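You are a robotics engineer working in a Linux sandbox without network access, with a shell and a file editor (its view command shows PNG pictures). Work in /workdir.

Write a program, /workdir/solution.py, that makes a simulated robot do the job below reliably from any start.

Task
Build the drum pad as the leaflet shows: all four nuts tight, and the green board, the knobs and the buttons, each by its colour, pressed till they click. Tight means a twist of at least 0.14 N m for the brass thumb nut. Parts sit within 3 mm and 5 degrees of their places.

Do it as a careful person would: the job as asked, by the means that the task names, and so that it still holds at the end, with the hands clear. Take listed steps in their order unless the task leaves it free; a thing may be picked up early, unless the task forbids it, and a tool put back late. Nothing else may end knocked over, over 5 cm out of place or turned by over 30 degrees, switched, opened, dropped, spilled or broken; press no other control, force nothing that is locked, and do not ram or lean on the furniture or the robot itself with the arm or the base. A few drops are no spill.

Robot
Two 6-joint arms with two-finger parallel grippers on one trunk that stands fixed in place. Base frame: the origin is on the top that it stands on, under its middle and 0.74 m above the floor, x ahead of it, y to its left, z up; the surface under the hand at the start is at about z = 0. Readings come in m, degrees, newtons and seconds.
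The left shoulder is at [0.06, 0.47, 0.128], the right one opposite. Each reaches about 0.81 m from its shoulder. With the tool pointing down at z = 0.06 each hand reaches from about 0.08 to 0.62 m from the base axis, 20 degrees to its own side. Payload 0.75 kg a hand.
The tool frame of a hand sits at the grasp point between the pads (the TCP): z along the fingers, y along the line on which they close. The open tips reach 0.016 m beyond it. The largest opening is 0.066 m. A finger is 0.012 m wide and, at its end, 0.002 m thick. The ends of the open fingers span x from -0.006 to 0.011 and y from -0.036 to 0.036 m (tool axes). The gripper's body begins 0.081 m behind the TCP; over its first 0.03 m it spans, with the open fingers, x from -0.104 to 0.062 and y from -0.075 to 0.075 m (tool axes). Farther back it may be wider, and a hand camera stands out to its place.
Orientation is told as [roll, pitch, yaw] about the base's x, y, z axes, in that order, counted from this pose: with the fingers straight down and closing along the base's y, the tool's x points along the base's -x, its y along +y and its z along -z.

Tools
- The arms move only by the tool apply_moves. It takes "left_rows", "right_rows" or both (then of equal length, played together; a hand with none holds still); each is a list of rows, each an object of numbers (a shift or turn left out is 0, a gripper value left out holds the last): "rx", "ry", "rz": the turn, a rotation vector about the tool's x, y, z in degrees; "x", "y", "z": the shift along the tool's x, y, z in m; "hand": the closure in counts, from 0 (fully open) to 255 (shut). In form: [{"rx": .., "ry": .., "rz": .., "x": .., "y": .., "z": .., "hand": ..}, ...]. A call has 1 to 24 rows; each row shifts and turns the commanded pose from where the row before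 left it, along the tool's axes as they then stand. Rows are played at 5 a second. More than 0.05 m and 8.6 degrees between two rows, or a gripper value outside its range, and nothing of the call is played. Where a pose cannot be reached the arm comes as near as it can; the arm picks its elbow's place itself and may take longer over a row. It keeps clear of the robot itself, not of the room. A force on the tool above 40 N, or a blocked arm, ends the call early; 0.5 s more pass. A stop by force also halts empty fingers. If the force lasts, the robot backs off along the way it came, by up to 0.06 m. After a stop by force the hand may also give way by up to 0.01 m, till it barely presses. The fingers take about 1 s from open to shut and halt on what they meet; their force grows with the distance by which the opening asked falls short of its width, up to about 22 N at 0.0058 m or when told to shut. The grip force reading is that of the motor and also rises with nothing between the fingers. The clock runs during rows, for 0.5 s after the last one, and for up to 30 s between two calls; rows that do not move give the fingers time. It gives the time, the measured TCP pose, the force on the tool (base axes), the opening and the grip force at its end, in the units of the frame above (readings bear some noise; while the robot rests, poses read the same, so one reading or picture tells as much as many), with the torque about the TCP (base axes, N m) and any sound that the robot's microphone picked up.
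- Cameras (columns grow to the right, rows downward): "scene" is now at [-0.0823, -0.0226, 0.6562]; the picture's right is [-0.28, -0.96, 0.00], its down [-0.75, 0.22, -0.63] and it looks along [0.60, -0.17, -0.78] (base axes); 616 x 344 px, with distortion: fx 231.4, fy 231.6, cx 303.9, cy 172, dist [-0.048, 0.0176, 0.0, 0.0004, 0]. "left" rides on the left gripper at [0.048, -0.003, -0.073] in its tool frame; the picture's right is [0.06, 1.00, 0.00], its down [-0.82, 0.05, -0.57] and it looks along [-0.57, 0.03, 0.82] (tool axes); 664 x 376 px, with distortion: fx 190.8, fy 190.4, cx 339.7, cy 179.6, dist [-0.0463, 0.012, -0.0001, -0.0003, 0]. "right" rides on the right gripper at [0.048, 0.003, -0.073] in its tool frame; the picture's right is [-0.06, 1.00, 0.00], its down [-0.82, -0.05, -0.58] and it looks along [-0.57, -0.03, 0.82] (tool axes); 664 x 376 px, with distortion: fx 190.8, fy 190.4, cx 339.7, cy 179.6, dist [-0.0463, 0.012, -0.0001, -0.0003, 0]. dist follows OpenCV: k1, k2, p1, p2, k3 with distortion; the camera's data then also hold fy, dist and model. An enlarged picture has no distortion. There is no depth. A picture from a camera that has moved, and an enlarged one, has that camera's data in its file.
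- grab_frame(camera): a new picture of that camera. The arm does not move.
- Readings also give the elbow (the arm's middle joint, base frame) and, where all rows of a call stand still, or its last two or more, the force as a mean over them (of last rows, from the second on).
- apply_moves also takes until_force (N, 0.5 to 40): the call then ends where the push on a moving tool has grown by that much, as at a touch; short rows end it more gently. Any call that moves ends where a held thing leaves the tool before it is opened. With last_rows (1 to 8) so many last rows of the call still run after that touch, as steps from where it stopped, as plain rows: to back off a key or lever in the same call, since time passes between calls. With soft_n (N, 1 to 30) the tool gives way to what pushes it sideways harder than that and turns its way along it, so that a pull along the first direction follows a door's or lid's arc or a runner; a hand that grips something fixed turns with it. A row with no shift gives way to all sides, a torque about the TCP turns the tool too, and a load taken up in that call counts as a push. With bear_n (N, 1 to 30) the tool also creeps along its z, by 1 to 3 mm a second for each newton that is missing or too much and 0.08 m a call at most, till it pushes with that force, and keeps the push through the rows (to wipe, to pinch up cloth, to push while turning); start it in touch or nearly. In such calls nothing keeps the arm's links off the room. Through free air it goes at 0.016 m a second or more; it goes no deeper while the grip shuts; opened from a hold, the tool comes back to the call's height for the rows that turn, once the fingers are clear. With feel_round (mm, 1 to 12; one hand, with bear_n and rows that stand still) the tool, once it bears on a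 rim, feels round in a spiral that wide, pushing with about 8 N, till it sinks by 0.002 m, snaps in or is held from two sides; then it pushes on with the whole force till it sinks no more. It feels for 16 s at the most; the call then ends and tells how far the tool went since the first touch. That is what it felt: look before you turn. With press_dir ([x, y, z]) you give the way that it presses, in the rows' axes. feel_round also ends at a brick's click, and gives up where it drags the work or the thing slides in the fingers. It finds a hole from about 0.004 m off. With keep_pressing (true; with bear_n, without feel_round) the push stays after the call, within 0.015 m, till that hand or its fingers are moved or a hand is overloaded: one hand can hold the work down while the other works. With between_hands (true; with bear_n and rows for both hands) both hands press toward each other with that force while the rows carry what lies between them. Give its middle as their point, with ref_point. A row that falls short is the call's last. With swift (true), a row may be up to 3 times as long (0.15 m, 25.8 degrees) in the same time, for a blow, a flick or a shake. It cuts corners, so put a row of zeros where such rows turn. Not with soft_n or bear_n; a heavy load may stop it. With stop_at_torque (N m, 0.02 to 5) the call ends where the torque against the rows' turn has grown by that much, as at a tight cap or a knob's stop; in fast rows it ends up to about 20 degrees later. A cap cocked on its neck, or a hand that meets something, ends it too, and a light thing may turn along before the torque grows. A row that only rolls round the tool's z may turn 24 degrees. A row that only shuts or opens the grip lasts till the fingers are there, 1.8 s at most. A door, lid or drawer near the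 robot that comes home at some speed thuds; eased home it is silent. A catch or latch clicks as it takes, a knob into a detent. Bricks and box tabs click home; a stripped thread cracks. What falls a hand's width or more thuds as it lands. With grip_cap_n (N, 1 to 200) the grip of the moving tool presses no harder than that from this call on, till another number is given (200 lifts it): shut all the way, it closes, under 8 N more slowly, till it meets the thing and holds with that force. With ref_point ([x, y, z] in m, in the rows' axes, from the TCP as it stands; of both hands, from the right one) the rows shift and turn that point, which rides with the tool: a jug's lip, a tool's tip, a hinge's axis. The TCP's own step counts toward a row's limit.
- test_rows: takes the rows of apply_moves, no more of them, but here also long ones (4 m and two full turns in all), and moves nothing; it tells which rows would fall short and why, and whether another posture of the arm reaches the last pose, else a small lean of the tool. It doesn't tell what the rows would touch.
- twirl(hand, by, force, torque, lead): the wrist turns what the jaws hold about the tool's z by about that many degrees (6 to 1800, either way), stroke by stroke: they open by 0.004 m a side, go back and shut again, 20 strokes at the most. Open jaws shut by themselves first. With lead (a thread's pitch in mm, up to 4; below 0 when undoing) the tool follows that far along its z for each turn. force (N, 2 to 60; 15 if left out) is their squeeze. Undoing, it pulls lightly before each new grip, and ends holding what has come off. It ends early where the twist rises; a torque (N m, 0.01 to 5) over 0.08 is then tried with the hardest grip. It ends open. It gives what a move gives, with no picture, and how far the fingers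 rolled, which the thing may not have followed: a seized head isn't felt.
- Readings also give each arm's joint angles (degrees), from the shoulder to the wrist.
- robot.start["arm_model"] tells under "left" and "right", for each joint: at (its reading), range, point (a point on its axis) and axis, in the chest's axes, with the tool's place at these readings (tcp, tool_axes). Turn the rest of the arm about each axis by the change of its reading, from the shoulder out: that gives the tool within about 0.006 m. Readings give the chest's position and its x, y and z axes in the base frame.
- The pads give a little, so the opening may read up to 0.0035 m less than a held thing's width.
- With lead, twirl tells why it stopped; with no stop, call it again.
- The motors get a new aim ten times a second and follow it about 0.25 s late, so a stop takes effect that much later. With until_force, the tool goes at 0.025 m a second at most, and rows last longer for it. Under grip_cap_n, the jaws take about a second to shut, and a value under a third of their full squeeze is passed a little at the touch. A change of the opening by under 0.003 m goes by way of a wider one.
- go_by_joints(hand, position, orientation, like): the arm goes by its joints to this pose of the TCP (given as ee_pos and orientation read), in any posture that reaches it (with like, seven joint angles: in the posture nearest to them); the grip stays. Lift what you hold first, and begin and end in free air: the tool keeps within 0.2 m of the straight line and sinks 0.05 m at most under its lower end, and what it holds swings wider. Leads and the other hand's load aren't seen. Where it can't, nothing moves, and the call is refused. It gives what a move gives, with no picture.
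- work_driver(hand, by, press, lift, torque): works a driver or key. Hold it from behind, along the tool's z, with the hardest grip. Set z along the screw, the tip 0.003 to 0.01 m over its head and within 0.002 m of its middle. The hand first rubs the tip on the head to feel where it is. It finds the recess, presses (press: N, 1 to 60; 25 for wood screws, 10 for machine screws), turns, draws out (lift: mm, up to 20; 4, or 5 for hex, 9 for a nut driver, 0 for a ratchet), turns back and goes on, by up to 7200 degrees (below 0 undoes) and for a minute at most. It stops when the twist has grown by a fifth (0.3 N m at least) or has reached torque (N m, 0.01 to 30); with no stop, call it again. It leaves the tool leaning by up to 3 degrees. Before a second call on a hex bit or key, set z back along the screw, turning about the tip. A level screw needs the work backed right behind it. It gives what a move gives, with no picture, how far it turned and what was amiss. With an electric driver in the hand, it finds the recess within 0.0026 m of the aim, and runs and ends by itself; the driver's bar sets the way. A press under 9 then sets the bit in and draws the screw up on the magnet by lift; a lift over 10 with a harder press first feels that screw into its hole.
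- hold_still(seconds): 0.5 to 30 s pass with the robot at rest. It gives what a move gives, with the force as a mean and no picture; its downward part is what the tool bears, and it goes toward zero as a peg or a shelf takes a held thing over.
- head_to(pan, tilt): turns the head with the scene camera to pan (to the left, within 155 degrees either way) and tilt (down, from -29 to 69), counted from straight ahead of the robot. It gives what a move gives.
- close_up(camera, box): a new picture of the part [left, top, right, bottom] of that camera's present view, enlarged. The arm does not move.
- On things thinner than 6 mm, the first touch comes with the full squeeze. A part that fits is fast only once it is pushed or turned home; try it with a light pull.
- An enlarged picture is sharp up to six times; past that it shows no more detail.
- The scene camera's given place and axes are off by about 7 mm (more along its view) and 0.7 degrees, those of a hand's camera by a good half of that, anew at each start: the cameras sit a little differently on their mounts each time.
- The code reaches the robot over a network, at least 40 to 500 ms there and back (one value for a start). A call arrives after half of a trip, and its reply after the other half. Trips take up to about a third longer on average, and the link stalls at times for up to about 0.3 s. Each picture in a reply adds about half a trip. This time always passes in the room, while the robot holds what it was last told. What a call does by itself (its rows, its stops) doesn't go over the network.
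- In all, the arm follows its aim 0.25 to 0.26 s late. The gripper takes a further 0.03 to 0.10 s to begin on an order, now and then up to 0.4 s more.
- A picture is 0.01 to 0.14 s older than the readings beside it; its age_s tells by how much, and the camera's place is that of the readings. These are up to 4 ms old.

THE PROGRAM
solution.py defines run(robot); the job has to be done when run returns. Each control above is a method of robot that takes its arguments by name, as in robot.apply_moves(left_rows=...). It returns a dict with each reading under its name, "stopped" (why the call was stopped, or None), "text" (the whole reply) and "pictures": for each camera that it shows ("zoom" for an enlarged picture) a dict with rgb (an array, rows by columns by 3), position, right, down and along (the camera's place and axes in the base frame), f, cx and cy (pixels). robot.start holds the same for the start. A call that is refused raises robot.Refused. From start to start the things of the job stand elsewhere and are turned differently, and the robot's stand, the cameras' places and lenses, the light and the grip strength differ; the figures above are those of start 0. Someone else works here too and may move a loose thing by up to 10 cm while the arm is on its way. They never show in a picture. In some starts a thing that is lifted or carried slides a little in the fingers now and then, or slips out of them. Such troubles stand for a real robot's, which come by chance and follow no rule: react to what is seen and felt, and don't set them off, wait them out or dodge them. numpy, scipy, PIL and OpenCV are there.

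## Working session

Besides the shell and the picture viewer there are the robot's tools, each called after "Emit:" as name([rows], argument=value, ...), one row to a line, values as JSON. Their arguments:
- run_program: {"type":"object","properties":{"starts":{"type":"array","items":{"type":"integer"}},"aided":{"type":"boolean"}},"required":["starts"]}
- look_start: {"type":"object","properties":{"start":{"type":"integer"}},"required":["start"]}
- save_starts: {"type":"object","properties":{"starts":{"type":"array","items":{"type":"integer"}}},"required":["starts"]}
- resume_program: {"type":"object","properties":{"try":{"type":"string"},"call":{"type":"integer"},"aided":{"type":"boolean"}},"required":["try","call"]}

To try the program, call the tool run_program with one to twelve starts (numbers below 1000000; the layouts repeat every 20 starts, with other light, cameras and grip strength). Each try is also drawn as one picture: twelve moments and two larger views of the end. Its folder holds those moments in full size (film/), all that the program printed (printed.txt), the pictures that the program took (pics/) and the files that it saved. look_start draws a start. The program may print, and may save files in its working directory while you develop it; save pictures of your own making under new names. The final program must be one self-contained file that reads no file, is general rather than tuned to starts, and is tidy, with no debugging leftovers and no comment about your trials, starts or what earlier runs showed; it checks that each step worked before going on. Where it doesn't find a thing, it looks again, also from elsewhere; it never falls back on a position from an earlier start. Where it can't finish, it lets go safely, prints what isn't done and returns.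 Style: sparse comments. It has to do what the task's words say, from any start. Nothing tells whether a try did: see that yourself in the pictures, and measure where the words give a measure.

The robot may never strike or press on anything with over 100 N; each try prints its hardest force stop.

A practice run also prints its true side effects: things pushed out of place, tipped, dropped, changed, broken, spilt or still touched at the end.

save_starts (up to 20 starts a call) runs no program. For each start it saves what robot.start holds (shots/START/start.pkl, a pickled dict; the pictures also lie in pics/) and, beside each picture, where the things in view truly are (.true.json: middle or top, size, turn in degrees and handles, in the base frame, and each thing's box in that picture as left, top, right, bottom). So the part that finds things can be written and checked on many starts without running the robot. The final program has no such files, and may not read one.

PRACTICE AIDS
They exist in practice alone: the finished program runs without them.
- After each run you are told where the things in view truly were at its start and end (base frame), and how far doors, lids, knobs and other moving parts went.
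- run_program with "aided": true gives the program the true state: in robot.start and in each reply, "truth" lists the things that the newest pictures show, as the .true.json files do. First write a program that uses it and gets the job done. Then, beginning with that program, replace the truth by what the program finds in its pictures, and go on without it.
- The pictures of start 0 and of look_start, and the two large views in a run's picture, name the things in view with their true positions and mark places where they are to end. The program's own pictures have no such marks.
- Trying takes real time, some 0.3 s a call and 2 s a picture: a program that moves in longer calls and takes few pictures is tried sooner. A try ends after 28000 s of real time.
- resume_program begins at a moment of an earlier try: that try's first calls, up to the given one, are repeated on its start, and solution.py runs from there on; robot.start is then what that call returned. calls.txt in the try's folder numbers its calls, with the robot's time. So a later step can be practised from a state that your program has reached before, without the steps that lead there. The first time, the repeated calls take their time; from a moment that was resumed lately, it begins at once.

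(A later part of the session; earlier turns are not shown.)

```bash
cd /workdir && cat src/g_arm.py src/h_head.py
```

```text
# ---------------------------------------------------------------- an arm

STIFFNESS = np.array([43.0, 265.0, 227.0, 78.0, 37.0, 10.4])
SAG = np.array([[0, 0, 0], [2.83, 1.83, 0.97], [0, 2.1, 0.15], [0, 0, 5.0], [0, 0, 2.0], [0, 0, 0]]) * DEG
WIDEST = 0.066
FINGER_BOX = [230, 110, 450, 235]
ERROR_SPREAD = np.r_[np.array([3, 1, 1, 3, 3, 3]) * DEG,
                     np.array([10, 10, 4]) * MM, np.full(3, DEG), np.full(3, 1.5 * MM), np.full(3, 0.3 * DEG)]


def closure(width):
    return float(np.clip(255 * (1 - width / WIDEST), 0, 255))


class Arm:
    """One arm. q is its joint angles as read, command the pose that the rows have led to.

    error holds the offsets of the joints, of the arm's foot and of the hand, as learnt from pictures.
    """

    def __init__(self, robot, side, bench):
        self.robot, self.side, self.bench = robot, side, bench
        self.link = Linkage(robot.start, side)
        self.lens = Picture(robot.start["pictures"][side])
        self.mount = inv(self.link.first_pose) @ self.lens.told
        self.error, self.doubt, self.sightings = np.zeros(18), np.diag(ERROR_SPREAD ** 2), []
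        self.way, self.bias = np.zeros(6), np.zeros(6)
        self.held, self.parked, self.calibrated = None, False, False
        self.random = np.random.default_rng(0)
        self.read(robot.start)
        self.lose_track()

    def read(self, reply):
        R = Rotation.from_euler("xyz", reply[self.side + "_orientation"], degrees=True).as_matrix() @ DOWN
        self.q = self.link.angles(frame(R, reply[self.side + "_ee_pos"]))
        self.width = reply[self.side + "_gripper_width"]
        self.force = np.array(reply[self.side + "_force"])
        self.twist = -float(R[:, 2] @ reply[self.side + "_ft_torque"])

    def call(self, control, **arguments):
        reply = self.bench.listen(getattr(self.robot, control)(**arguments))
        self.read(reply)
        return reply

    # Where the hand truly is.

    def foot(self):
        shoulder = frame(None, self.link.shoulder)
        return nudged(self.bench.base @ shoulder, self.error[6:12]) @ inv(shoulder)

    def true(self, q):
        return self.foot() @ self.link.pose(q + self.error[:6]) @ nudged(np.eye(4), self.error[12:])

    def solve(self, T):
        return self.link.angles(inv(self.foot()) @ T @ inv(nudged(np.eye(4), self.error[12:]))) - self.error[:6]

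    def leeway(self, q):
        """How far the joints are from their limits."""
        return float(np.minimum(q - self.link.LOW, self.link.HIGH - q).min())

    @property
    def pose(self):
        return self.true(self.q)

    @property
    def shoulder(self):
        return apply(self.foot(), self.link.shoulder)

    def bearing(self, point):
        d = point - self.shoulder
        return np.arctan2(d[1], d[0])

    def jacobian(self, q, point=(0, 0, 0)):
        return np.kron(np.eye(2), self.foot()[:3, :3]) @ self.link.jacobian(q + self.error[:6], point)

    def error_slopes(self, q):
        T = self.true(q)
        of_foot = np.eye(6)
        of_foot[:3, 3:] = np.cross(np.eye(3), T[:3, 3] - self.shoulder).T
        return np.hstack([self.jacobian(q), of_foot, np.kron(np.eye(2), T[:3, :3])])

    def pose_doubt(self):
        J = self.error_slopes(self.q)
        return J @ self.doubt @ J.T

    def learn(self, found):
        """Refits the error to all sightings, trusting those most that were made in a like posture."""
        self.sightings = (self.sightings + [(self.q, found)])[-50:]
        for _ in range(3 if len(self.sightings) < 8 else 2):
            H = np.diag(ERROR_SPREAD ** -2.0)
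            b = -H @ self.error
            for q, seen in self.sightings:
                apart = min(1.0, 0.25 + norm(q - self.q) / (25 * DEG))
                W = seen.info @ np.linalg.inv(np.eye(6) + np.linalg.inv(spread(0.7 * apart, 0.15 * apart)) @ seen.info)
                J, r = self.error_slopes(q), offset(seen.pose, self.true(q))
                W = W if seen is found else W / (1 + r @ W @ r / 30)
                H, b = H + J.T @ W @ J, b + J.T @ W @ r
            self.doubt = np.linalg.inv(H)
            self.error = self.error + self.doubt @ b

    # Pictures.

    def picture(self, box=None):
        if box is None:
            pic = Picture(self.bench.listen(self.robot.grab_frame(camera=self.side))["pictures"][self.side])
        else:
            pic = Picture(self.bench.listen(self.robot.close_up(camera=self.side, box=box))["pictures"]["zoom"])
        pic.cam, pic.height_doubt = self.pose @ self.mount, 0.4 * MM + 2 * np.sqrt(self.pose_doubt()[2, 2])
        mask = np.zeros((pic.h, pic.w), np.uint8)
        outline = np.array([(9.9, -0.6, 16), (16.5, 12.6, -14), (26, 150, -25), (-100, 150, -100),
                            (-40, 9, -95), (-12.1, 2.3, -14), (-2.3, -0.6, 16)]) * MM + EY * self.width / 2
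        for s in (1, -1):
            cv2.fillPoly(mask, [np.int32(pic.project(apply(inv(self.mount), outline * [1, s, 1])).round())], 1)
        pic.hidden = mask > 0
        note_picture(pic, self)  #dbg
        return pic

    def zoom(self, point, radius):
        return self.picture(self.lens.box_round(apply(inv(self.pose @ self.mount), point), radius))

    def find_fingers(self):
        """Measures how the camera sits on the hand."""
        pic = self.picture(FINGER_BOX)
        pic.hidden = None
        shape, prior = finger_shape(self.width), spread(3.5, 0.25)
        found = max((fit([(pic, np.eye(4))], shape, self.mount, prior, [30, 24, 16, 10, 6, 4, 2, 2], True,
                         shifted(self.mount, np.array([x, y, 0]) * MM)) for x in (-4, 1, 6) for y in (-4, 0, 4)),
                    key=lambda f: f.count)
        say("fingers", self.side, found.share, offset(found.pose, self.mount) / U6, offset(inv(self.link.pose(self.q)) @ pic.told, self.mount) / U6)  #dbg
        if found.share > 0.6:
            self.mount = found.pose
        return found.share > 0.6

    def look(self):
        """A whole picture, from which the arm also takes its bearings."""
        pic = self.picture()
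        self.carry_along()
        T, shape = self.pose, self.bench.sight()
        doubt = self.pose_doubt() + np.linalg.inv(spread(1.0, 0.25))
        blur = pic.f[0] * np.sqrt(np.diag(doubt)[:3].max() / 0.15 ** 2 + np.diag(doubt)[3:].max())
        guesses, reaches = [T], [4, 3, 2, 1.5]
        if blur > 3:
            guesses += [nudged(T, d) for d in self.random.multivariate_normal(np.zeros(6), 1.5 * doubt, int(min(30 * blur ** 2, 5000)))]
            guesses = [guesses[i] for i in likely_views(pic, shape, [G @ self.mount for G in guesses], 7 if blur > 6 else 2)]
            reaches = [10, 7, 5, 3, 2, 1.5]
        found = max((fit([(pic, self.mount)], shape, T, np.linalg.inv(4 * doubt), reaches, True, G) for G in guesses),
                    key=lambda f: f.count)
        pic.sure = found.share > 0.45 and found.count > (90 if blur > 6 else 25)
        say("look", self.side, blur, found.share, found.count, offset(found.pose, T) / U6, pic.sure)  #dbg
        if pic.sure:
            self.learn(found)
            pic.cam = self.pose @ self.mount
            self.carry_along()
        note_picture(pic, self, found)  #dbg
        return pic

    def carry_along(self):
        if self.held:
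            self.held.pose = self.pose @ self.held.in_hand

    # Moving. Each joint rests anywhere within a band of friction round its command.

    def slack(self, q):
        """The middle and the half width of the band by which the command leads each joint."""
        T, axes, origins = self.link.chain(q)
        ends = np.array([origins[1], origins[2], origins[3], T[:3, 3]])
        levers = np.cross(axes[:, None], np.diff(ends, axis=0))[..., 2]
        middle = (levers * SAG).sum(1)
        return middle, np.array([0.22, 0.16, 0.43, 0.08, 0.12, 0.16]) * DEG + np.abs(middle) * [0, 0.49, 0, 0, 0, 0]

    def lose_track(self):
        """After a move that the robot steered itself, the command is only roughly known."""
        self.command, self.tracked = self.link.pose(self.q + self.slack(self.q)[0]), False
        self.bias = np.zeros(6)

    def play(self, commands, width=None, rest=1, **options):
        """Leads the command through the given poses. Returns the last reply."""
        rows = []
        for T in commands:
            d, begin = offset(T, self.command), self.command
            rolls = norm(d[:3]) + norm(np.cross(d[3:], T[:3, 2])) < 1e-9
            pieces = int(max(norm(d[:3]) / 0.0495, norm(d[3:]) / ((23.9 if rolls else 8.5) * DEG))) + 1
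            for k in range(1, pieces + 1):
                goal = nudged(begin, d * k / pieces)
                step, self.command = inv(self.command) @ goal, goal
                numbers = np.r_[step[:3, 3], rotvec(step[:3, :3]) / DEG].round(6)
                rows.append(dict(zip(("x", "y", "z", "rx", "ry", "rz"), numbers.tolist())))
        rows += [{"x": 0.0} for _ in range(rest)]
        if width is not None:
            rows[0]["hand"] = closure(width)
        for k in range(0, len(rows), 24):
            reply = self.call("apply_moves", **{self.side + "_rows": rows[k:k + 24]}, **options)
            if reply["stopped"] or "out of reach" in reply["text"]:
                say("STOPPED", reply["stopped"], extra(reply))  #dbg
                self.lose_track()
                break
        note_move(self, reply)  #dbg
        self.carry_along()
        return reply

    def follow(self, path, width=None, rest=1):
        """Takes the joints along a path, with the command ahead of them by what friction takes."""
        commands, last = [], self.q
        for q in path:
            self.way = np.where(np.abs(q - last) > 0.03 * DEG, np.sign(q - last), self.way)
            middle, half = self.slack(q)
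            commands.append(self.link.pose(q + middle + half * self.way))
            last = q
        if self.play(commands, width, rest)["stopped"]:
            raise Trouble("the %s arm met something" % self.side)
        self.bias = last - self.q
        note_follow(self, last)  #dbg

    def slide(self, *poses, pace=0.012, width=None, rest=1):
        """Moves the hand in straight lines."""
        path = []
        for begin, T in zip((self.pose, *poses), poses):
            d = offset(T, begin)
            n = int(max(norm(d[:3]) / pace, norm(d[3:]) / (6 * DEG))) + 1
            path += [self.solve(nudged(begin, d * t)) for t in np.r_[0.1, 1:n + 1][bool(path):] / n]
        self.follow([q for q in path if self.leeway(q) > -3 * DEG] or [self.q], width, rest)

    def creep(self, goal, point=(0, 0, 0), pace=0.003, free=True):
        """Takes a point of the tool to a goal close by. Rows that only shift are followed most exactly."""
        middle, half = self.slack(self.q)
        J, q, command, commands = self.jacobian(self.q, point), self.q, self.command, []
        begin = apply(self.pose, point)
        n = int(norm(goal - begin) / pace) + 1
        for k in range(1, n + 1):
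            told = self.link.angles(command)
            per_shift = np.linalg.inv(self.link.jacobian(told))[:, :3]
            lead, wanted = told - middle - self.bias - q, begin + (goal - begin) * k / n - apply(self.true(q), point)
            best = np.zeros(3)
            for size in np.array([10, 5, 2, 0.7, 0.2]) * MM:
                shifts = np.vstack([best, best + self.random.normal(0, size, (400, 3))])
                leads = lead + shifts @ per_shift.T
                miss = (leads - np.clip(leads, -half, half)) @ J[:3].T - wanted
                best = shifts[np.argmin(miss ** 2 @ [1, 1, 0.5] + 0.015 * MM * np.linalg.norm(shifts, axis=1))]
            if self.leeway(self.link.angles(shifted(command, best))) < -4 * DEG:
                break
            command = shifted(command, best)
            aim = self.link.angles(command) - middle - self.bias
            q = np.clip(q, aim - half, aim + half)
            commands.append(command)
        if self.play(commands, rest=2)["stopped"]:
            raise Trouble("the %s arm met something" % self.side)
        if free:
            self.bias = self.bias + q - self.q
        say("  creep", (goal - begin) / MM, "miss", (apply(self.pose, point) - goal) / MM)  #dbg
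        return apply(self.pose, point) - goal

    def settle(self, goal, point=(0, 0, 0), within=0.5 * MM, tries=4):
        for _ in range(tries):
            if norm((apply(self.pose, point) - goal) * [1, 1, 0.4]) < within:
                break
            self.creep(goal, point)

    def outline(self, width):
        points, berth = hand_points(width)
        if self.held:
            load = apply(self.held.in_hand, self.held.kind.corners)
            points, berth = np.vstack([points, load]), np.r_[berth, np.zeros(len(load))]
        return points, berth

    def clearance(self, poses, width, blocks):
        points, berth = self.outline(width)
        poses = np.array(poses)
        X = points @ poses[:, :3, :3].transpose(0, 2, 1) + poses[:, None, :3, 3]
        from_foot = np.linalg.norm(poses[:, :2, 3] - self.shoulder[:2], axis=1) - 0.16
        return np.minimum((distance(blocks, X) - berth).min(1), from_foot)

    def route(self, q, width):
        """A path to q that arches over, or draws back from, what is in the way."""
        blocks = self.bench.obstacles(self.held)
        t = np.linspace(0, 1, 41)[:, None]
        straight, arch = self.q + (q - self.q) * (1 - np.cos(np.pi * t)) / 2, np.minimum(1.5 * np.sin(np.pi * t), 1)
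        choices = []
        for up, back in ((0, 0), (3, 0), (6, 0), (10, 0), (6, 12), (6, -14), (16, 0), (12, 25), (24, 0), (24, 25)):
            path = straight + arch * np.array([0, -up - 0.6 * back, back, 0, up - 0.4 * back, 0]) * DEG
            path = np.clip(path, np.minimum(self.link.LOW, straight), np.maximum(self.link.HIGH, straight))
            poses = np.array([self.true(p) for p in path])
            room = self.clearance(poses, width, blocks)
            from_ends = [room[k] - MM + 0.3 * np.linalg.norm(poses[:, :2, 3] - poses[k, :2, 3], axis=1) for k in (0, -1)]
            lack = (np.minimum(np.minimum(*from_ends), 0.022) - room).max()
            choices.append((lack, path, poses))
            if lack <= 0:
                break
        lack, path, poses = min(choices, key=lambda c: c[0])
        if lack > 0.015:
            raise Trouble("the %s arm has no clear way" % self.side)
        steps = [offset(B, A) for A, B in zip(poses, poses[1:])]
        gone = np.cumsum([0] + [max(norm(d[:3]) / 0.042, norm(d[3:]) / (7.8 * DEG), 1e-6) for d in steps])
        pace = np.r_[0.35, 0.7, np.ones(max(0, int(np.ceil(gone[-1] - 1.85)))), 0.6, 0.2]
        marks = np.cumsum(pace) / pace.sum() * gone[-1]
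        return np.stack([np.interp(marks, gone, column) for column in path.T], 1)

    def regain_track(self):
        T = self.link.pose(np.maximum(self.q + self.slack(self.q)[0], self.link.LOW))
        angles = Rotation.from_matrix(T[:3, :3] @ DOWN).as_euler("xyz", degrees=True)
        try:
            self.call("go_by_joints", hand=self.side, position=T[:3, 3].tolist(), orientation=angles.tolist())
            self.command, self.tracked = T, True
        except self.robot.Refused as refusal:
            say("REFUSED", refusal)  #dbg
            self.lose_track()

    def travel(self, T, width=None):
        """Moves the hand through free air."""
        self.parked = False
        if not self.tracked:
            self.regain_track()
        self.follow(self.route(self.solve(T), max(self.width, width or 0)), width)

    def over(self, point, lean=0.0, turn=0.0):
        """The tool pose at a point that leans outward and is turned from the arm's bearing by so much."""
        return frame(turn_z(self.bearing(point) + turn) @ turn_y(np.pi - lean), point)

    def view(self, point, height=0.06, lean=15):
        """Brings the hand over a point, leaning outward at least so much."""
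        poses = [self.over(point + EZ * height, a * DEG) for a in range(lean, 50, 5)]
        poses = [T for T in poses if self.leeway(self.solve(T)) > 8 * DEG]
        if poses:
            self.travel(poses[0], WIDEST)
        return bool(poses)

    def calibrate(self):
        inward = -np.sign(self.link.shoulder[1])
        for x, y in ((-0.12, -0.15), (-0.2, -0.22), (0, -0.2)):
            self.travel(self.over(np.array([x, y * inward, 0.17])), WIDEST)
            if self.find_fingers():
                break
        for x, y, z, lean, turn in ((-30, -30, 150, 14, 0), (-50, -100, 120, 0, 50), (0, 0, 120, 30, 0), (-20, -110, 120, 0, -50),
                                    (-60, -80, 190, 10, 0), (-90, -40, 150, 5, 20), (-30, -90, 140, 10, -20)):
            if len(self.sightings) < 4:
                self.travel(self.over(np.array([x, y * inward, z]) * MM, lean * DEG, turn * inward * DEG))
                self.look()
        if len(self.sightings) < 2:
            raise Trouble("the %s hand's camera doesn't find the case" % self.side)
        self.calibrated = True

    def park(self):
        if not self.parked:
            self.travel(self.over(apply(self.foot(), self.link.shoulder + [0.26, 0.07 * np.sign(self.link.shoulder[1]), 0.11])))
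            self.parked = True

    def set_opening(self, width):
        self.play([], width)

    def let_go(self, spare=0.01):
        self.set_opening(min(self.width + spare, WIDEST))
        if self.held:
            self.held.in_hand = self.held = None

    def rise(self, height, width=None):
        """Lifts the hand, leaning it outward as far as the arm's length demands."""
        if not self.tracked:
            self.regain_track()
        T = shifted(self.pose, EZ * height)
        across = heading(self.bearing(T[:3, 3]) - np.pi / 2)
        poses = [nudged(T, np.r_[0, 0, 0, across * lean * DEG]) for lean in (0, 1, 2, 4, 7)]
        self.slide(next((P for P in poses if self.solve(P)[2] > self.link.LOW[2]), poses[-1]), width=width)

    def roll(self, angle, **options):
        n = int(abs(angle) / (23.8 * DEG)) + 1
        return self.play([self.command @ frame(turn_z(angle * k / n)) for k in range(1, n + 1)], rest=0, **options)

    def ease(self, depth, bearing):
        """Lets the joints rest, aiming lower by depth. If bearing, the shoulder's friction is taken up as well."""
        middle, half = self.slack(self.q)
        lead = (bearing * half[1] - depth / self.jacobian(self.q)[2, 1]) * np.eye(6)[1]
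        self.play([self.link.pose(self.q + middle + self.bias + lead)], rest=0)

    def press(self, point, top, most, stray):
        """Bears down on top with the shoulder, ever harder, until something is heard or the point strays."""
        middle, half = self.slack(self.q)
        lever, heard = -self.jacobian(self.q, point)[2], len(self.bench.sounds)
        lead = middle + self.bias + half * [0, 1, 0, 0, 0, 0]
        aim, force = self.q + lead, 0.0
        while force < most and len(self.bench.sounds) == heard and self.tracked:
            off = apply(self.pose, point) - top
            if max(norm(off[:2]), -off[2]) > stray:
                break
            aim[1] += (1.2 if force < 7 else 3) * MM / lever[1]
            force = max(0, (aim - lead - self.q)[1] * STIFFNESS[1] / lever[1])
            goal = self.link.pose(aim + force * lever / STIFFNESS * [0, 0, 1, 1, 1, 0])
            if off[2] < 2.2 * MM and most < 10:  # rows without a turn keep the wrist from jerking
                goal = shifted(self.command, apply(goal, -self.link.hand) - apply(self.command, -self.link.hand))
            self.play([goal])
            say("  press", force, (apply(self.pose, point) - top) / MM, self.force)  #dbg


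# ---------------------------------------------------------------- the head camera

def rough_kit(pic):
    """The kit's pose in the base frame, from the blue mat with the dark case in its middle."""
    x, y = np.mgrid[-200:201:5, -370:371:5]
    on_mat, on_case = (np.abs(x) < MAT_HALF[0]) & (np.abs(y) < MAT_HALF[1]), (np.abs(x - 15) < 95) & (np.abs(y) < 103)
    pattern = np.dstack([on_mat & ~on_case, 0.5 * on_case]).astype(np.float32)
    grid = np.dstack([*np.mgrid[-50:801:5, -650:651:5], np.full((171, 261), MAT_TOP)]) * MM
    found = []
    for yaw in np.arange(-30, 31, 3) * DEG:
        lab = sample(pic.lab, pic.pixels(grid @ turn_z(yaw).T))
        blue = np.tanh((np.percentile(lab[..., 2], 60) - 18 - lab[..., 2]) / 5)
        dark = np.tanh((0.55 * np.percentile(lab[..., 0], 60) - lab[..., 0]) / 8)
        match = cv2.matchTemplate(np.dstack([blue, 0.5 * dark]).astype(np.float32), pattern, cv2.TM_CCOEFF_NORMED)
        i, j = np.unravel_index(match.argmax(), match.shape)
        found.append((match[i, j], frame(turn_z(yaw), turn_z(yaw) @ (grid[i + 40, j + 74] * [1, 1, 0]))))
    return max(found, key=lambda f: f[0])[1]


class Head:
    def __init__(self, robot, bench):
        self.robot, self.bench = robot, bench
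        self.whole, self.correction = None, np.eye(4)

    def picture(self, box):
        pic = Picture(self.robot.close_up(camera="scene", box=box)["pictures"]["zoom"])
        pic.cam = self.correction @ pic.told
        note_picture(pic)  #dbg
        return pic

    def zoom(self, point, radius):
        return self.picture(self.whole.box_round(apply(inv(self.correction @ self.whole.told), point), radius))

    def find_kit(self):
        for pan, tilt in ((-5, 56), (-12, 50), (8, 50), (0, 42)):
            self.robot.head_to(pan=pan, tilt=tilt)
            self.whole = Picture(self.robot.grab_frame(camera="scene")["pictures"]["scene"])
            self.correction = inv(rough_kit(self.whole))
            views = [(pic, pic.cam) for pic in (self.zoom(np.array([0, y, 0.02]), 0.2) for y in (-0.15, 0.15))]
            found = max((fit(views, self.bench.landmarks, np.eye(4), spread(20, 0.8), [20, 14, 10, 6, 4, 2, 1.5],
                             guess=place(x, y, 0)) for x in (-8, 8) for y in (-8, 8)), key=lambda f: f.count)
            say("kit", found.share, inv(self.correction)[:3, 3] / MM, offset(found.pose, np.eye(4)) / U6)  #dbg
            if found.share > 0.45:
                self.correction = inv(found.pose) @ self.correction
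                self.whole.cam = self.correction @ self.whole.told
                level = turn_z(rotvec(self.correction[:3, :3])[2])
                self.bench.base = frame(level, (self.whole.cam[:3, 3] - level @ self.whole.told[:3, 3]) * [1, 1, 0])
                self.bench.arrange()
                return
        raise Trouble("the case wasn't found")

    def tiles(self):
        """Enlarged pictures that together show the bench as far as the arms reach."""
        spots = [(x, y, 0) for x in (0.56, 0.32, 0.11) for y in (-0.26, 0.2)]
        return [self.zoom(apply(self.bench.base, spot), 0.165) for spot in spots]

    def find_case(self):
        """Follows the case, which can slide on the mat, and the plate, which has play on the studs."""
        bench = self.bench
        pic = self.zoom(bench.case[:3, 3] + 0.05 * EZ, 0.11)
        views, prior = [(pic, pic.cam)], spread((30, 30, 0.01), (0.01, 0.01, 10))
        cover = Edges(blocks=bench.part_blocks()).at(inv(bench.case))
        for span in (0, 12, 30):
            guesses = {(x * span, y * span, a * span / 3) for x in (-1, 0, 1) for y in (-1, 0, 1) for a in (-1, 0, 1)}
            top = max((fit(views, bench.work.at(inv(bench.case)) + cover, bench.case, prior, [12, 8, 5, 3, 2, 1.5],
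                           guess=bench.case @ place(x, y, 0, yaw)) for x, y, yaw in guesses), key=lambda f: f.count)
            if top.share > 0.6:
                front = fit(views, case_front() + cover, top.pose, prior, [5, 3, 2, 1.5])
                say("case", top.share, offset(top.pose, bench.case) / U6, front.share, offset(front.pose, np.eye(4)) / U6)  #dbg
                bench.move_case(front.pose if bench.lid is not None and front.share > 0.6 else top.pose, top.pose @ inv(bench.case))
                return

    def find_plate(self, pose, hand):
        """Where the plate is, given its height and the pose of the hand that holds it."""
        cover = (block(-21, 0, (92, 82), -190, -72) + block(-8, 0, (32, 50), -80, 16)).at(inv(pose) @ hand)
        pic = self.zoom(pose[:3, 3], 0.1)
        found = fit([(pic, pic.cam)], PLATE.shape + cover, pose, spread((4, 4, 0.01), (0.01, 0.01, 2)), [8, 5, 3, 2, 1.5])
        say("head plate", found.share, found.count, offset(found.pose, pose) / U6)  #dbg
        return found.pose if found.share > 0.5 and found.count > 60 else pose
```

```bash
cd /workdir && cat src/i_find.py src/j_plan.py src/j_wrench.py
```

```text
# ---------------------------------------------------------------- finding parts in pictures

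LIKELY, CERTAIN = 0.39, 0.55


def edge_field(pic):
    """At each pixel the direction of the edge there, as a doubled angle, fading out where it is faint."""
    gx, gy = slopes(pic.lab)
    field = np.dstack([(gx * gx - gy * gy).sum(2), 2 * (gx * gy).sum(2)])
    field *= (~pic.hidden / (np.linalg.norm(field, axis=2) + 6.0))[..., None]
    return cv2.GaussianBlur(field, (0, 0), 0.8)


def best_shift(pic, field, shape, T, reach):
    """How well a shape matches within reach pixels of pose T, and the pose at which it does."""
    _, uv, normal, _, _, weight = traced(pic, shape, inv(pic.cam) @ T)
    corner = np.clip(uv.round().astype(int) - reach, 0, pic.w - 2 * reach - 1)
    windows = np.lib.stride_tricks.sliding_window_view(field, (2 * reach + 1,) * 2, (0, 1))[corner[:, 1], corner[:, 0]]
    doubled = np.stack([normal[:, 0] ** 2 - normal[:, 1] ** 2, 2 * normal[:, 0] * normal[:, 1]], 1)
    match = np.tensordot(np.float32(doubled * weight[:, None]), windows, 2) / (weight.sum() + 12)
    v, u = np.unravel_index(match.argmax(), match.shape)
    return match[v, u], shifted(T, pic.cam[:3, :2] @ [u - reach, v - reach] * norm(T[:3, 3] - pic.cam[:3, 3]) / pic.f[0])


def silhouette(pic, hulls):
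    mask = np.zeros((pic.h, pic.w), np.uint8)
    for hull in hulls:
        cv2.fillConvexPoly(mask, cv2.convexHull(np.int32(pic.pixels(hull).round())), 1)
    return mask > 0


def refine(pic, kind, pose, prior, blocks=()):
    """Fits a part near a pose, first by its colour's edges and then by any."""
    views, centre, cover = [(pic, pic.cam)], frame(None, kind.middle), Edges(blocks=blocks).at(inv(pose))
    rough = fit(views, (kind.shape + cover).at(inv(centre)), pose @ centre, prior, [4, 3, 2.5])
    found = fit(views, (kind.plain + cover).at(inv(centre)), pose @ centre, prior, [2, 1.5, 1.5], guess=rough.pose)
    return Part(kind, found.pose @ inv(centre), found.share * found.count / (found.count + 10))


def patch_of(pic, kind, point, slack, blocks, detail=1.0):
    """The part of a picture round a place where a part may be, less what the blocks hide of it."""
    patch = pic.patch(point, kind.radius + slack + 6 * kind.grain, kind.grain / detail)
    eye = patch.cam[:3, 3]
    sightline = np.linspace(point, eye, 40)
    blocks = [b for b in blocks if distance([b], sightline).min() < kind.radius + slack + 0.01]
    if blocks:
        X = apply(patch.cam, patch.rays(np.dstack(np.mgrid[:patch.h, :patch.w][::-1])) * norm(point - eye))
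        patch.hidden |= ndimage.binary_dilation(behind(blocks, X.reshape(-1, 3), eye).reshape(patch.h, patch.w))
    return patch


def locate(pic, kind, point, slack, bench, known=None):
    """The part of this kind that best explains the picture within slack of a point.

    A known part is sought more thoroughly, and is more readily taken to lie as it did.
    """
    patch = patch_of(pic, kind, point, slack, bench.walls + (bench.part_blocks([known]) if known else []))
    field, eye, tries = edge_field(patch), patch.cam[:3, 3], []
    for tilt in kind.rests + ((25, 50, 130, 155) if known and not kind.folds else ()):
        poses = [kind.at(R, eye + (point - eye) * (eye[2] - bench.level(point) - kind.height(R)) / (eye[2] - point[2]))
                 for R in kind.attitudes([tilt])]
        tries += sorted((best_shift(patch, field, kind.shape, T, int(slack / kind.grain)) for T in poses), key=lambda t: -t[0])[:2]
    if known:
        tries.append(best_shift(patch, field, kind.shape, known.pose, int(slack / kind.grain)))
    best = max(match for match, _ in tries)
    if best < 0.25:
        return Part(kind, tries[0][1])

    def fitted(poses):
        return [judged(patch, field, refine(patch, kind, T, spread((10, 10, 8 if known or kind.folds else 2), 15))) for T in poses]

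    def credit(part):
        same = bool(known and known.examined and angle_between(part.pose[:3, 2], known.pose[:3, 2]) < 20 * DEG)
        return part.merit + 0.04 * same + 0.01 * np.cos(part.tilt) - 0.003 * min(12, *abs(part.tilt / DEG - np.array(kind.rests)))

    parts = fitted(T for match, T in tries if match > 0.65 * best)
    for _ in range(2 if known else 0):
        part = max(parts, key=credit)
        poses = [kind.at(rot(heading(a) * 14 * DEG) @ part.pose[:3, :3], part.middle) for a in np.arange(6) * 60 * DEG]
        parts += fitted(best_shift(patch, field, kind.shape, T, 4)[1] for T in poses + [part.pose])
    first = max(parts, key=credit)
    second = max((p for p in parts if angle_between(p.pose[:3, 2], first.pose[:3, 2]) > 40 * DEG), key=credit, default=None)
    if known and second and credit(second) > credit(first) - 0.12:
        parts = [first, second]
        closer = np.array([rested(pic, part, bench).merit for part in parts])
        for part, lack in zip(parts, closer.max() - closer):
            part.merit -= lack
    for p in parts: p.credit = credit(p)  #dbg
    max(parts, key=credit).__dict__.update(patch=patch, match=best, rivals=parts)  #dbg
    return max(parts, key=credit)


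def judged(patch, field, part):
    """Rates a fitted part by the directions of the picture's edges as well, and by its colour."""
    kind = part.kind
    inside = silhouette(patch, [apply(part.pose, hull) for hull in kind.hulls])
    shown = inside & ~patch.hidden
    coloured = kind.colour(to_lab(patch.rgb)[shown]).sum() / max(shown.sum(), 0.6 * inside.sum(), 1)
    part.merit = (part.merit + best_shift(patch, field, kind.shape, part.pose, 0)[0]) / 2 * min(coloured / kind.coloured, 1)
    return part


def rested(pic, part, bench):
    """Refits a part in more detail, as lying still on the bench if it nearly does."""
    kind, R = part.kind, part.pose[:3, :3]
    slant = min(np.array(kind.rests) * DEG - part.tilt, key=abs)
    lies = abs(slant) < (3 if kind.folds else 11) * DEG
    pose = kind.at(rot(unit(np.cross(EZ, R[:, 2])) * slant * lies) @ R, part.middle)
    steps = np.linspace(-9, 5, 71)[:, None] * MM * unit(part.middle - pic.cam[:3, 3])
    gaps = np.abs(distance(bench.floors, apply(pose, kind.corners) + steps[:, None]).min(1))
    touches = gaps.min() < 0.2 * MM
    prior = spread((3, 3, pic.height_doubt / MM if touches else 3), (0.5, 0.5, 5) if lies and not kind.folds else 5)
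    patch = patch_of(pic, kind, part.middle, 0.004, bench.walls, 1.7)
    return judged(patch, edge_field(patch), refine(patch, kind, shifted(pose, steps[gaps.argmin()] * touches), prior))


def near_pose(pic, kind, poses, prior, blocks=(), slack=0.006):
    """The part as found within slack of one of these poses."""
    patch = patch_of(pic, kind, apply(poses[0], kind.middle), slack, [])
    field = edge_field(patch)
    tries = [best_shift(patch, field, kind.shape + Edges(blocks=blocks).at(inv(T)), T, int(slack / kind.grain)) for T in poses]
    rough = max((refine(patch, kind, T, prior, blocks) for T in poses[:1] + [T for _, T in tries]), key=lambda part: part.merit)
    fine = refine(patch_of(pic, kind, rough.middle, 0.004, [], 1.7), kind, rough.pose, prior, blocks)
    return Part(kind, fine.pose, rough.merit)


class TopView:
    """Pictures laid together on a level grid at the height of the parts."""

    def __init__(self, pics, centre, radius):
        self.pics, self.grain = pics, 1.8 * MM
        n = int(radius / self.grain)
        self.grid = centre + np.dstack([*np.mgrid[-n:n + 1, -n:n + 1], np.zeros((2 * n + 1,) * 2)]) * self.grain
        self.lab, self.source = np.zeros(self.grid.shape, np.float32), np.zeros(self.grid.shape[:2], int)
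        best = np.full(self.source.shape, -np.inf)
        for k, pic in enumerate(pics):
            uv = pic.pixels(self.grid)
            margin = np.minimum(uv, [pic.w, pic.h] - uv).min(2)
            better = margin > best
            self.lab[better], self.source[better], best[better] = sample(pic.lab, uv)[better], k, margin[better]

    def spots(self, kind, tone, radius):
        """Places of a kind's colour that stand out from nearly all sides, the clearest first, each with its picture."""
        size = radius * MM / self.grain
        skip = int(size / 6) + 1
        lab, size = self.lab[::skip, ::skip], size / skip
        like = np.float32(kind.colour(lab))
        value = np.float32(lab @ unit(tone)) if tone else 50 * like
        outer = cv2.GaussianBlur(value, (0, 0), size / 4)
        around = [np.roll(outer, np.int32(np.round(1.8 * size * heading(a)[:2])), (0, 1)) for a in np.arange(8) * 45 * DEG]
        lead = cv2.GaussianBlur(value, (0, 0), size / 2) - np.sort(around, 0)[-3:].mean(0)
        lead *= cv2.GaussianBlur(like, (0, 0), size / 2 + 1) > 0.06
        peaks = np.argwhere((lead == ndimage.maximum_filter(lead, int(2 * size) + 5)) & (lead > 2.5))
        for i, j in peaks[np.argsort(-lead[tuple(peaks.T)])] * skip:
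            if self.pics[self.source[i, j]].sees(self.grid[i, j]):
                yield self.pics[self.source[i, j]], self.grid[i, j]

    def clutter(self, bench):
        """Points that cover whatever large thing lies on the bare bench, at a guess of its height."""
        bare = (np.abs(self.grid[..., :2]) > np.add(MAT_HALF, 12) * MM).any(2)
        odd = bare & (np.linalg.norm(self.lab[..., 1:] - np.median(self.lab[bare][:, 1:], 0), axis=2) > 13)
        depth = (ndimage.distance_transform_edt(ndimage.binary_closing(odd, iterations=3)) * self.grain)[::8, ::8]
        points = self.grid[::8, ::8] * [1, 1, 0] + EZ * np.minimum(depth + 0.015, 0.06)[..., None]
        points = points[depth > 0.02]
        return points[~behind(bench.walls, points * [1, 1, 0] + 0.01 * EZ, self.pics[0].cam[:3, 3])]


def search(pics, kinds, centre, radius, bench, patience=5):
    """The loose parts of these kinds that the pictures show round a place."""
    view, fixed, found = TopView(pics, centre, radius), [part for part in bench.parts if part not in bench.loose()], []
    for kind in kinds:
        wanted, tried = kind.count - sum(part.kind is kind for part in fixed), []
        taken = [b for part in fixed + [p for p in found if p.merit > CERTAIN] for b in part.blocks()]
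        rows = [[(pic, point) for pic, point in islice(view.spots(kind, *cue), 40) if distance(taken, point) > 0.004 and bench.in_reach(point)
                 and not behind(bench.walls, point[None] + 0.015 * EZ, pic.cam[:3, 3])[0]][:wanted + patience] for cue in kind.cues]
        for pic, point in filter(None, chain(*zip_longest(*rows))):
            certain = [part for part in found if part.kind is kind and part.merit > CERTAIN]
            if len(certain) >= wanted:
                break
            if all(norm((point - other)[:2]) > 0.5 * kind.radius for other in tried + [part.middle for part in certain]):
                tried.append(point)
                part = locate(pic, kind, point, 0.45 * kind.radius + 0.008, bench)
                misses = sum(blank.kind is kind and blank.overlaps(part) for blank in bench.blanks)
                if part.merit > LIKELY + 0.15 * misses and not any(part.overlaps(other) for other in certain + fixed):
                    found.append(part)
    kept = []
    for part in sorted(found, key=lambda p: -p.merit):
        if sum(other.kind is part.kind for other in kept + fixed) < part.kind.count and not any(part.overlaps(other) for other in kept):
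            kept.append(part)
    return kept


# ---------------------------------------------------------------- choosing grips

PAD = np.array([3, 0, 12]) * MM
HOVER, DETOUR = 0.045, 8
SET_DOWN_LEANS = np.arange(-33, 46, 3) * DEG


def cheapest(options, further):
    """The best of some pairs of a cost and a choice, where a further cost is dear to work out."""
    best = (np.inf, None)
    for cost, choice in sorted(options, key=lambda option: option[0]):
        if cost >= best[0]:
            break
        best = min(best, (cost + further(choice), choice), key=lambda option: option[0])
    return best


def raised(T, height):
    """A tool pose drawn back upward, but only along the faces of its fingers."""
    return shifted(T, unit(EZ - T[:3, 1] * T[2, 1]) * height)


def strain(arm, T, hover):
    """The cost of a pose for the arm's joints."""
    q, above = arm.solve(T), arm.solve(raised(T, hover))
    leeway = min(arm.leeway(q), arm.leeway(above)) / DEG
    if leeway < 1 or norm(q - above) > 40 * DEG:
        return np.inf
    q, cramped = np.abs(q) / DEG, max(0, 0.25 - norm((T[:3, 3] - arm.shoulder)[:2]))
    return max(0, 20 - leeway) / 10 + (q[3] / 50) ** 2 + max(0, 30 - q[4]) / 10 + (q[5] / 110) ** 2 + cramped / 0.03


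def crowding(T, width, bench, part):
    """The cost of how near the open hand comes to other things on its way down to a pose."""
    points, berth = hand_points(width)
    X = np.array([apply(raised(T, height), points) for height in (0, 0.012, 0.03)])
    blocks = [b for b in bench.walls + bench.part_blocks([part]) if b is not bench.floors[-1]]
    room = (distance(within(blocks, X, 0.02), X) - berth).min() / MM
    if room < 0 or (distance(bench.floors, X[0]) - berth).min() < 0:
        return np.inf
    apart = bench.clutter[:, None] - X[0][berth > 0.002]
    sunk = apart[..., 2][np.linalg.norm(apart[..., :2], axis=2) < 0.025].max(initial=-0.01) / MM + 10
    return max(0, 7 - room) ** 2 / 12 + sunk / 8


def grip_pose(point, turn, lean):
    """The tool's pose in a part's frame."""
    return frame(turn_z(turn) @ turn_y(np.pi - lean), point) @ frame(None, -PAD)


def way_in(arm, part, in_hand, width, seat):
    """The cost and the tool pose with which an arm best brings a held part to its seat."""
    n, pose = part.kind.folds or 24, shifted(seat.pose(arm.bench), EZ * seat.drop)
    poses = [pose @ frame(turn_z(2 * np.pi * k / n)) @ inv(in_hand) for k in range(n)]
    return cheapest([(strain(arm, T, seat.entry + 0.018), T) for T in poses], lambda T: crowding(T, width + 0.009, arm.bench, part))


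def falls_to(kind, in_hand, lean):
    """The lean of the tool that matches how a held part comes to rest, when it is let go at this lean."""
    while True:
        leans = lean + np.array([0, -3, 3]) * DEG
        k = np.argmin([kind.height(turn_y(np.pi - a) @ in_hand[:3, :3]) for a in leans])
        if k == 0:
            return lean
        lean = leans[k]


def righting(kind, in_hand):
    """The cost and the tool's lean with which a held part is set down most nearly upright, and its tilt then."""
    options = [(np.inf, 0, 0)]
    for lean in SET_DOWN_LEANS:
        low, high = (falls_to(kind, in_hand, lean + d * DEG) for d in (-12, 12))
        if abs(low - high) < 7 * DEG and abs(low - lean) < 31 * DEG:
            tilt = angle_between(turn_y(np.pi - low) @ in_hand[:3, 2], EZ)
            options.append((5 * tilt + ((low - lean) / (12 * DEG)) ** 2 + ((lean - 6 * DEG) / (36 * DEG)) ** 4, lean, tilt))
    return min(options)


class Grip:
    def __init__(self, arm, pose, width, spare, key):
        self.arm, self.pose, self.width, self.opening, self.key = arm, pose, width, width + spare, key


def balking(grip):
    """The cost of fingers near the robot's stand, which the arm shuns by its own, skewed reckoning."""
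    arm, (points, berth) = grip.arm, hand_points(grip.opening)
    room = distance(arm.bench.stand.blocks, apply(arm.link.pose(arm.solve(grip.pose)), points[berth < 0.002])).min() / MM
    return max(0, 14 - room) ** 2 / 12


def grips(arm, part):
    """The ways for an arm to take a part, each with its cost for the joints and the hold."""
    for k, (width, turn, point) in enumerate(part.kind.grips):
        if turn is None:
            downhill = inv(part.pose)[:3, :3] @ (heading(arm.bearing(part.middle)) if part.tilt % np.pi < 0.1 else EZ)
            turns = np.arctan2(downhill[1], downhill[0]) + np.arange(18) * 20 * DEG
        else:
            turns = np.array([turn, turn + 180]) * DEG
        tips = np.array([(x, s * (width / 2 + 0.006), 0.016) for x in (-0.002, 0.0095) for s in (1, -1)])
        points, berth = hand_points(width)
        for lean in range(-180, 180, 5):
            for a in turns:
                T = part.pose @ grip_pose(point, a, lean * DEG)
                if T[2, 2] > -0.68 or abs(T[2, 1]) > 0.5:
                    continue
                cost = strain(arm, T, HOVER) + 2 * k + (T[2, 1] / 0.35) ** 2 + ((-T[2, 0] - 0.15) / 0.55) ** 4
                if cost < np.inf:
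                    lift = max(0, 1.5 * MM + max(arm.bench.level(tip) - tip[2] for tip in apply(T, tips)))
                    if lift < 0.005 and distance(part.blocks(), apply(T, points[berth > 0.002])).min() > 0.008:
                        for spare, extra in ((0.012, 0), (0.006, 2)):
                            yield cost + extra + 200 * lift, Grip(arm, raised(T, lift), width, spare, (arm, k, lean, a * bool(part.kind.folds)))


def best_grip(arms, part, seat):
    """The grip that brings a part to its seat at least cost, if need be by setting it down on the way."""
    bench, onward = arms[0].bench, {}

    def further(grip):
        if grip.key not in onward:
            arm, k, lean, turn = grip.key
            in_hand = inv(grip_pose(part.kind.grips[k][2], turn, lean * DEG))
            cost, _, tilt = righting(part.kind, in_hand)
            staged = DETOUR + cost if tilt < max(part.tilt - 20 * DEG, 10 * DEG) else np.inf
            direct = way_in(arm, part, in_hand, grip.width, seat)[0] if -30 <= lean <= 40 else np.inf
            onward[grip.key] = min(staged, direct + ((lean - 13) / 20) ** 2)
        if onward[grip.key] == np.inf:
            return np.inf
        return onward[grip.key] + crowding(grip.pose, grip.opening, bench, part) + balking(grip)

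    options = []
    for arm in arms:
        now = arm.pose
        there = norm(now[:3, 3] - part.middle) < 0.09
        for cost, grip in grips(arm, part):
            swing = norm(offset(grip.pose, now)[3:]) / (20 * DEG) if there else 1
            options.append((cost + min(swing, 1) + arm.parked, grip))
    cost, grip = cheapest(options, further)
    say("grip", part.kind.name, cost, grip and (grip.key[0].side, *grip.key[1:], round(onward[grip.key], 1), round(grip.opening - grip.width, 3)), grip and grip.arm.solve(grip.pose) / DEG)  #dbg
    return grip


def way_down(arm, part, taker):
    """The tool pose for setting a held part on a free spot of the mat, from where taker can go on."""
    bench, kind = arm.bench, part.kind
    _, lean, tilt = righting(kind, part.in_hand)
    spots = np.array([(x, y, MAT_TOP) for x in range(-135, 140, 30) for y in range(-300, 301, 30)]) * MM
    room = distance(bench.walls + bench.floors[2:] + bench.part_blocks([part]), spots + 0.008 * EZ) - kind.radius
    far = sum(np.maximum(np.linalg.norm((spots - a.shoulder)[:, :2], axis=1) - 0.5, 0) for a in {arm, arm if tilt > 0.3 else taker})
    costs = 40 * far + 3 * np.linalg.norm(spots - part.middle, axis=1) + (np.maximum(0.05 - room, 0) / 0.02) ** 2
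    options = []
    for k in np.argsort(np.where(room > 0.012, costs, np.inf))[:25]:
        for turn in np.arange(-150, 151, 30) * DEG:
            T = arm.over(spots[k], lean, turn)
            pose = T @ part.in_hand
            T = shifted(T, spots[k] + EZ * kind.height(pose[:3, :3]) - apply(pose, kind.middle))
            options.append((costs[k] + strain(arm, T, HOVER), (T, turn)))

    def further(choice):
        T, turn = choice
        cost = crowding(T, arm.width + 0.014, bench, part)
        if tilt < 0.3 or cost == np.inf:
            return cost
        again = [arm.over(apply(T, PAD), a * DEG, turn + np.pi * ((a > 0) == (lean > 0))) @ frame(None, -PAD) for a in (42, -30)]
        return cost + cheapest([(strain(arm, P, HOVER), P) for P in again], lambda P: crowding(P, arm.width + 0.014, bench, part))[0]

    cost, choice = cheapest(options, further)
    say("way down", cost, lean / DEG, tilt / DEG, choice and choice[0][:3, 3] / MM, choice and arm.solve(choice[0]) / DEG)  #dbg
    if choice is None:
        raise Trouble("there is no room to set the %s down" % kind.name)
    return choice[0]


# ---------------------------------------------------------------- turning a thumb nut

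TIGHT, WRIST_DRAG, SWING, NUT_GAP = 0.14, 0.07, 158 * DEG, 0.031
NUT_SEATED = (LID_LEVEL + PLATE_THICK) * MM


class Wrench:
    """Runs a nut down its stud and tightens it. twists are those read in tugs, less the wrist's own drag."""

    def __init__(self, arm, nut):
        self.arm, self.nut = arm, nut
        self.twists, self.limit = [], 0.06

    @property
    def gap(self):
        return self.nut.pose[2, 3] - NUT_SEATED

    def hold_point(self):
        return self.nut.pose[:3, 3] * [1, 1, 0] + EZ * (NUT_SEATED + max(0, self.gap) + 0.0085)

    def headroom(self):
        """How far over the plate the open fingertips stay when the wrist rolls."""
        T = self.arm.pose
        return apply(T, 0.016 * EZ)[2] - 0.02 * norm(T[:2, 2]) - NUT_SEATED

    def pose(self, height):
        """The most upright pose in reach, wound back for a stroke."""
        for lean in np.arange(21) * DEG:
            T = self.arm.over(self.hold_point() + EZ * height, lean) @ frame(turn_z(-150 * DEG), -PAD[2] * EZ)
            if self.arm.solve(T)[2] > 20 * DEG:
                return T
        raise Trouble("the nut is out of reach")

    def measure(self):
        nut = self.nut
        pic = self.arm.zoom(nut.middle, 0.028)
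        seen = near_pose(pic, NUT, [nut.pose], spread(3, 0.5), slack=0.014)
        say("nut", seen.merit, seen.pose[:3, 3] / MM, seen.tilt / DEG, versus(seen, pic))  #dbg
        if seen.merit < 0.3:
            raise Trouble("the nut isn't on its stud")
        nut.pose = frame(None, seen.pose[:3, 3])

    def take(self, off_axis):
        arm = self.arm
        if norm(apply(inv(arm.pose), self.hold_point())[:2] * [0.6, 1]) > 0.007:
            raise Trouble("the hand has drifted off the nut")
        arm.settle(self.hold_point(), (off_axis, 0, PAD[2]), 0.7 * MM, 3)
        arm.set_opening(0)
        if abs(arm.width - 0.021) > 0.002:
            raise Trouble("the fingers missed the nut")
        arm.ease(0.6 * MM, self.gap > 4 * MM)

    def turn(self, angle, **options):
        arm = self.arm
        stopped = arm.roll(angle, **options)["stopped"]
        say("  turn", angle / DEG, "twist %.3f" % arm.twist, arm.width / MM, apply(inv(arm.pose), self.nut.middle) / MM, arm.q[5] / DEG, nut_truth(self.nut.middle * [1, 1, 0]))  #dbg
        return bool(stopped)

    def wind_back(self, to):
        arm = self.arm
        arm.set_opening(NUT_GAP)
        if not arm.tracked:
            arm.regain_track()
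        for _ in range(3):
            if self.headroom() < 1.7 * MM:
                arm.creep(arm.pose[:3, 3] + EZ * (3.2 * MM - self.headroom()))
        arm.roll(to - arm.q[5])
        self.measure()

    def stroke(self):
        """One swing of the wrist. Tells whether the twist has risen."""
        self.take(0.8 * MM)
        return self.turn(SWING - self.arm.q[5], stop_at_torque=self.limit + 0.06 * (self.gap > 2 * MM)) or self.arm.twist > 0.15

    def tug(self):
        """Turns till the fingers slip, and tells whether the nut resists. It is taken off-centre, as it walks across them."""
        self.take(3.5 * MM)
        for _ in range(4):
            self.turn(9 * DEG)
            self.twists.append(self.arm.twist - WRIST_DRAG)
        return max(self.twists[-4:]) > 0.07

    def tight(self, margin):
        return self.gap < 2 * MM and sum(twist > TIGHT + margin for twist in self.twists) >= 3

    def tighten(self):
        arm = self.arm
        arm.travel(self.pose(0.03), NUT_GAP + 0.004)
        arm.look()
        self.measure()
        arm.slide(self.pose(0.014), self.pose(0.002), pace=0.008, rest=2)
        resists, tugs = False, 0
        for _ in range(24):
            if resists:
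                resists = self.tug()
                tugs, self.limit = tugs + resists, self.limit + 0.02
            else:
                resists = self.stroke()
            self.wind_back(-60 * DEG if resists else -SWING)
            if tugs >= 2 and self.tight(0.04) or tugs >= 6:
                break
        arm.rise(0.03)
        say("twists", np.array(self.twists) * 100, self.gap / MM)  #dbg
        if not self.tight(0):
            raise Trouble("the nut isn't tight")
```

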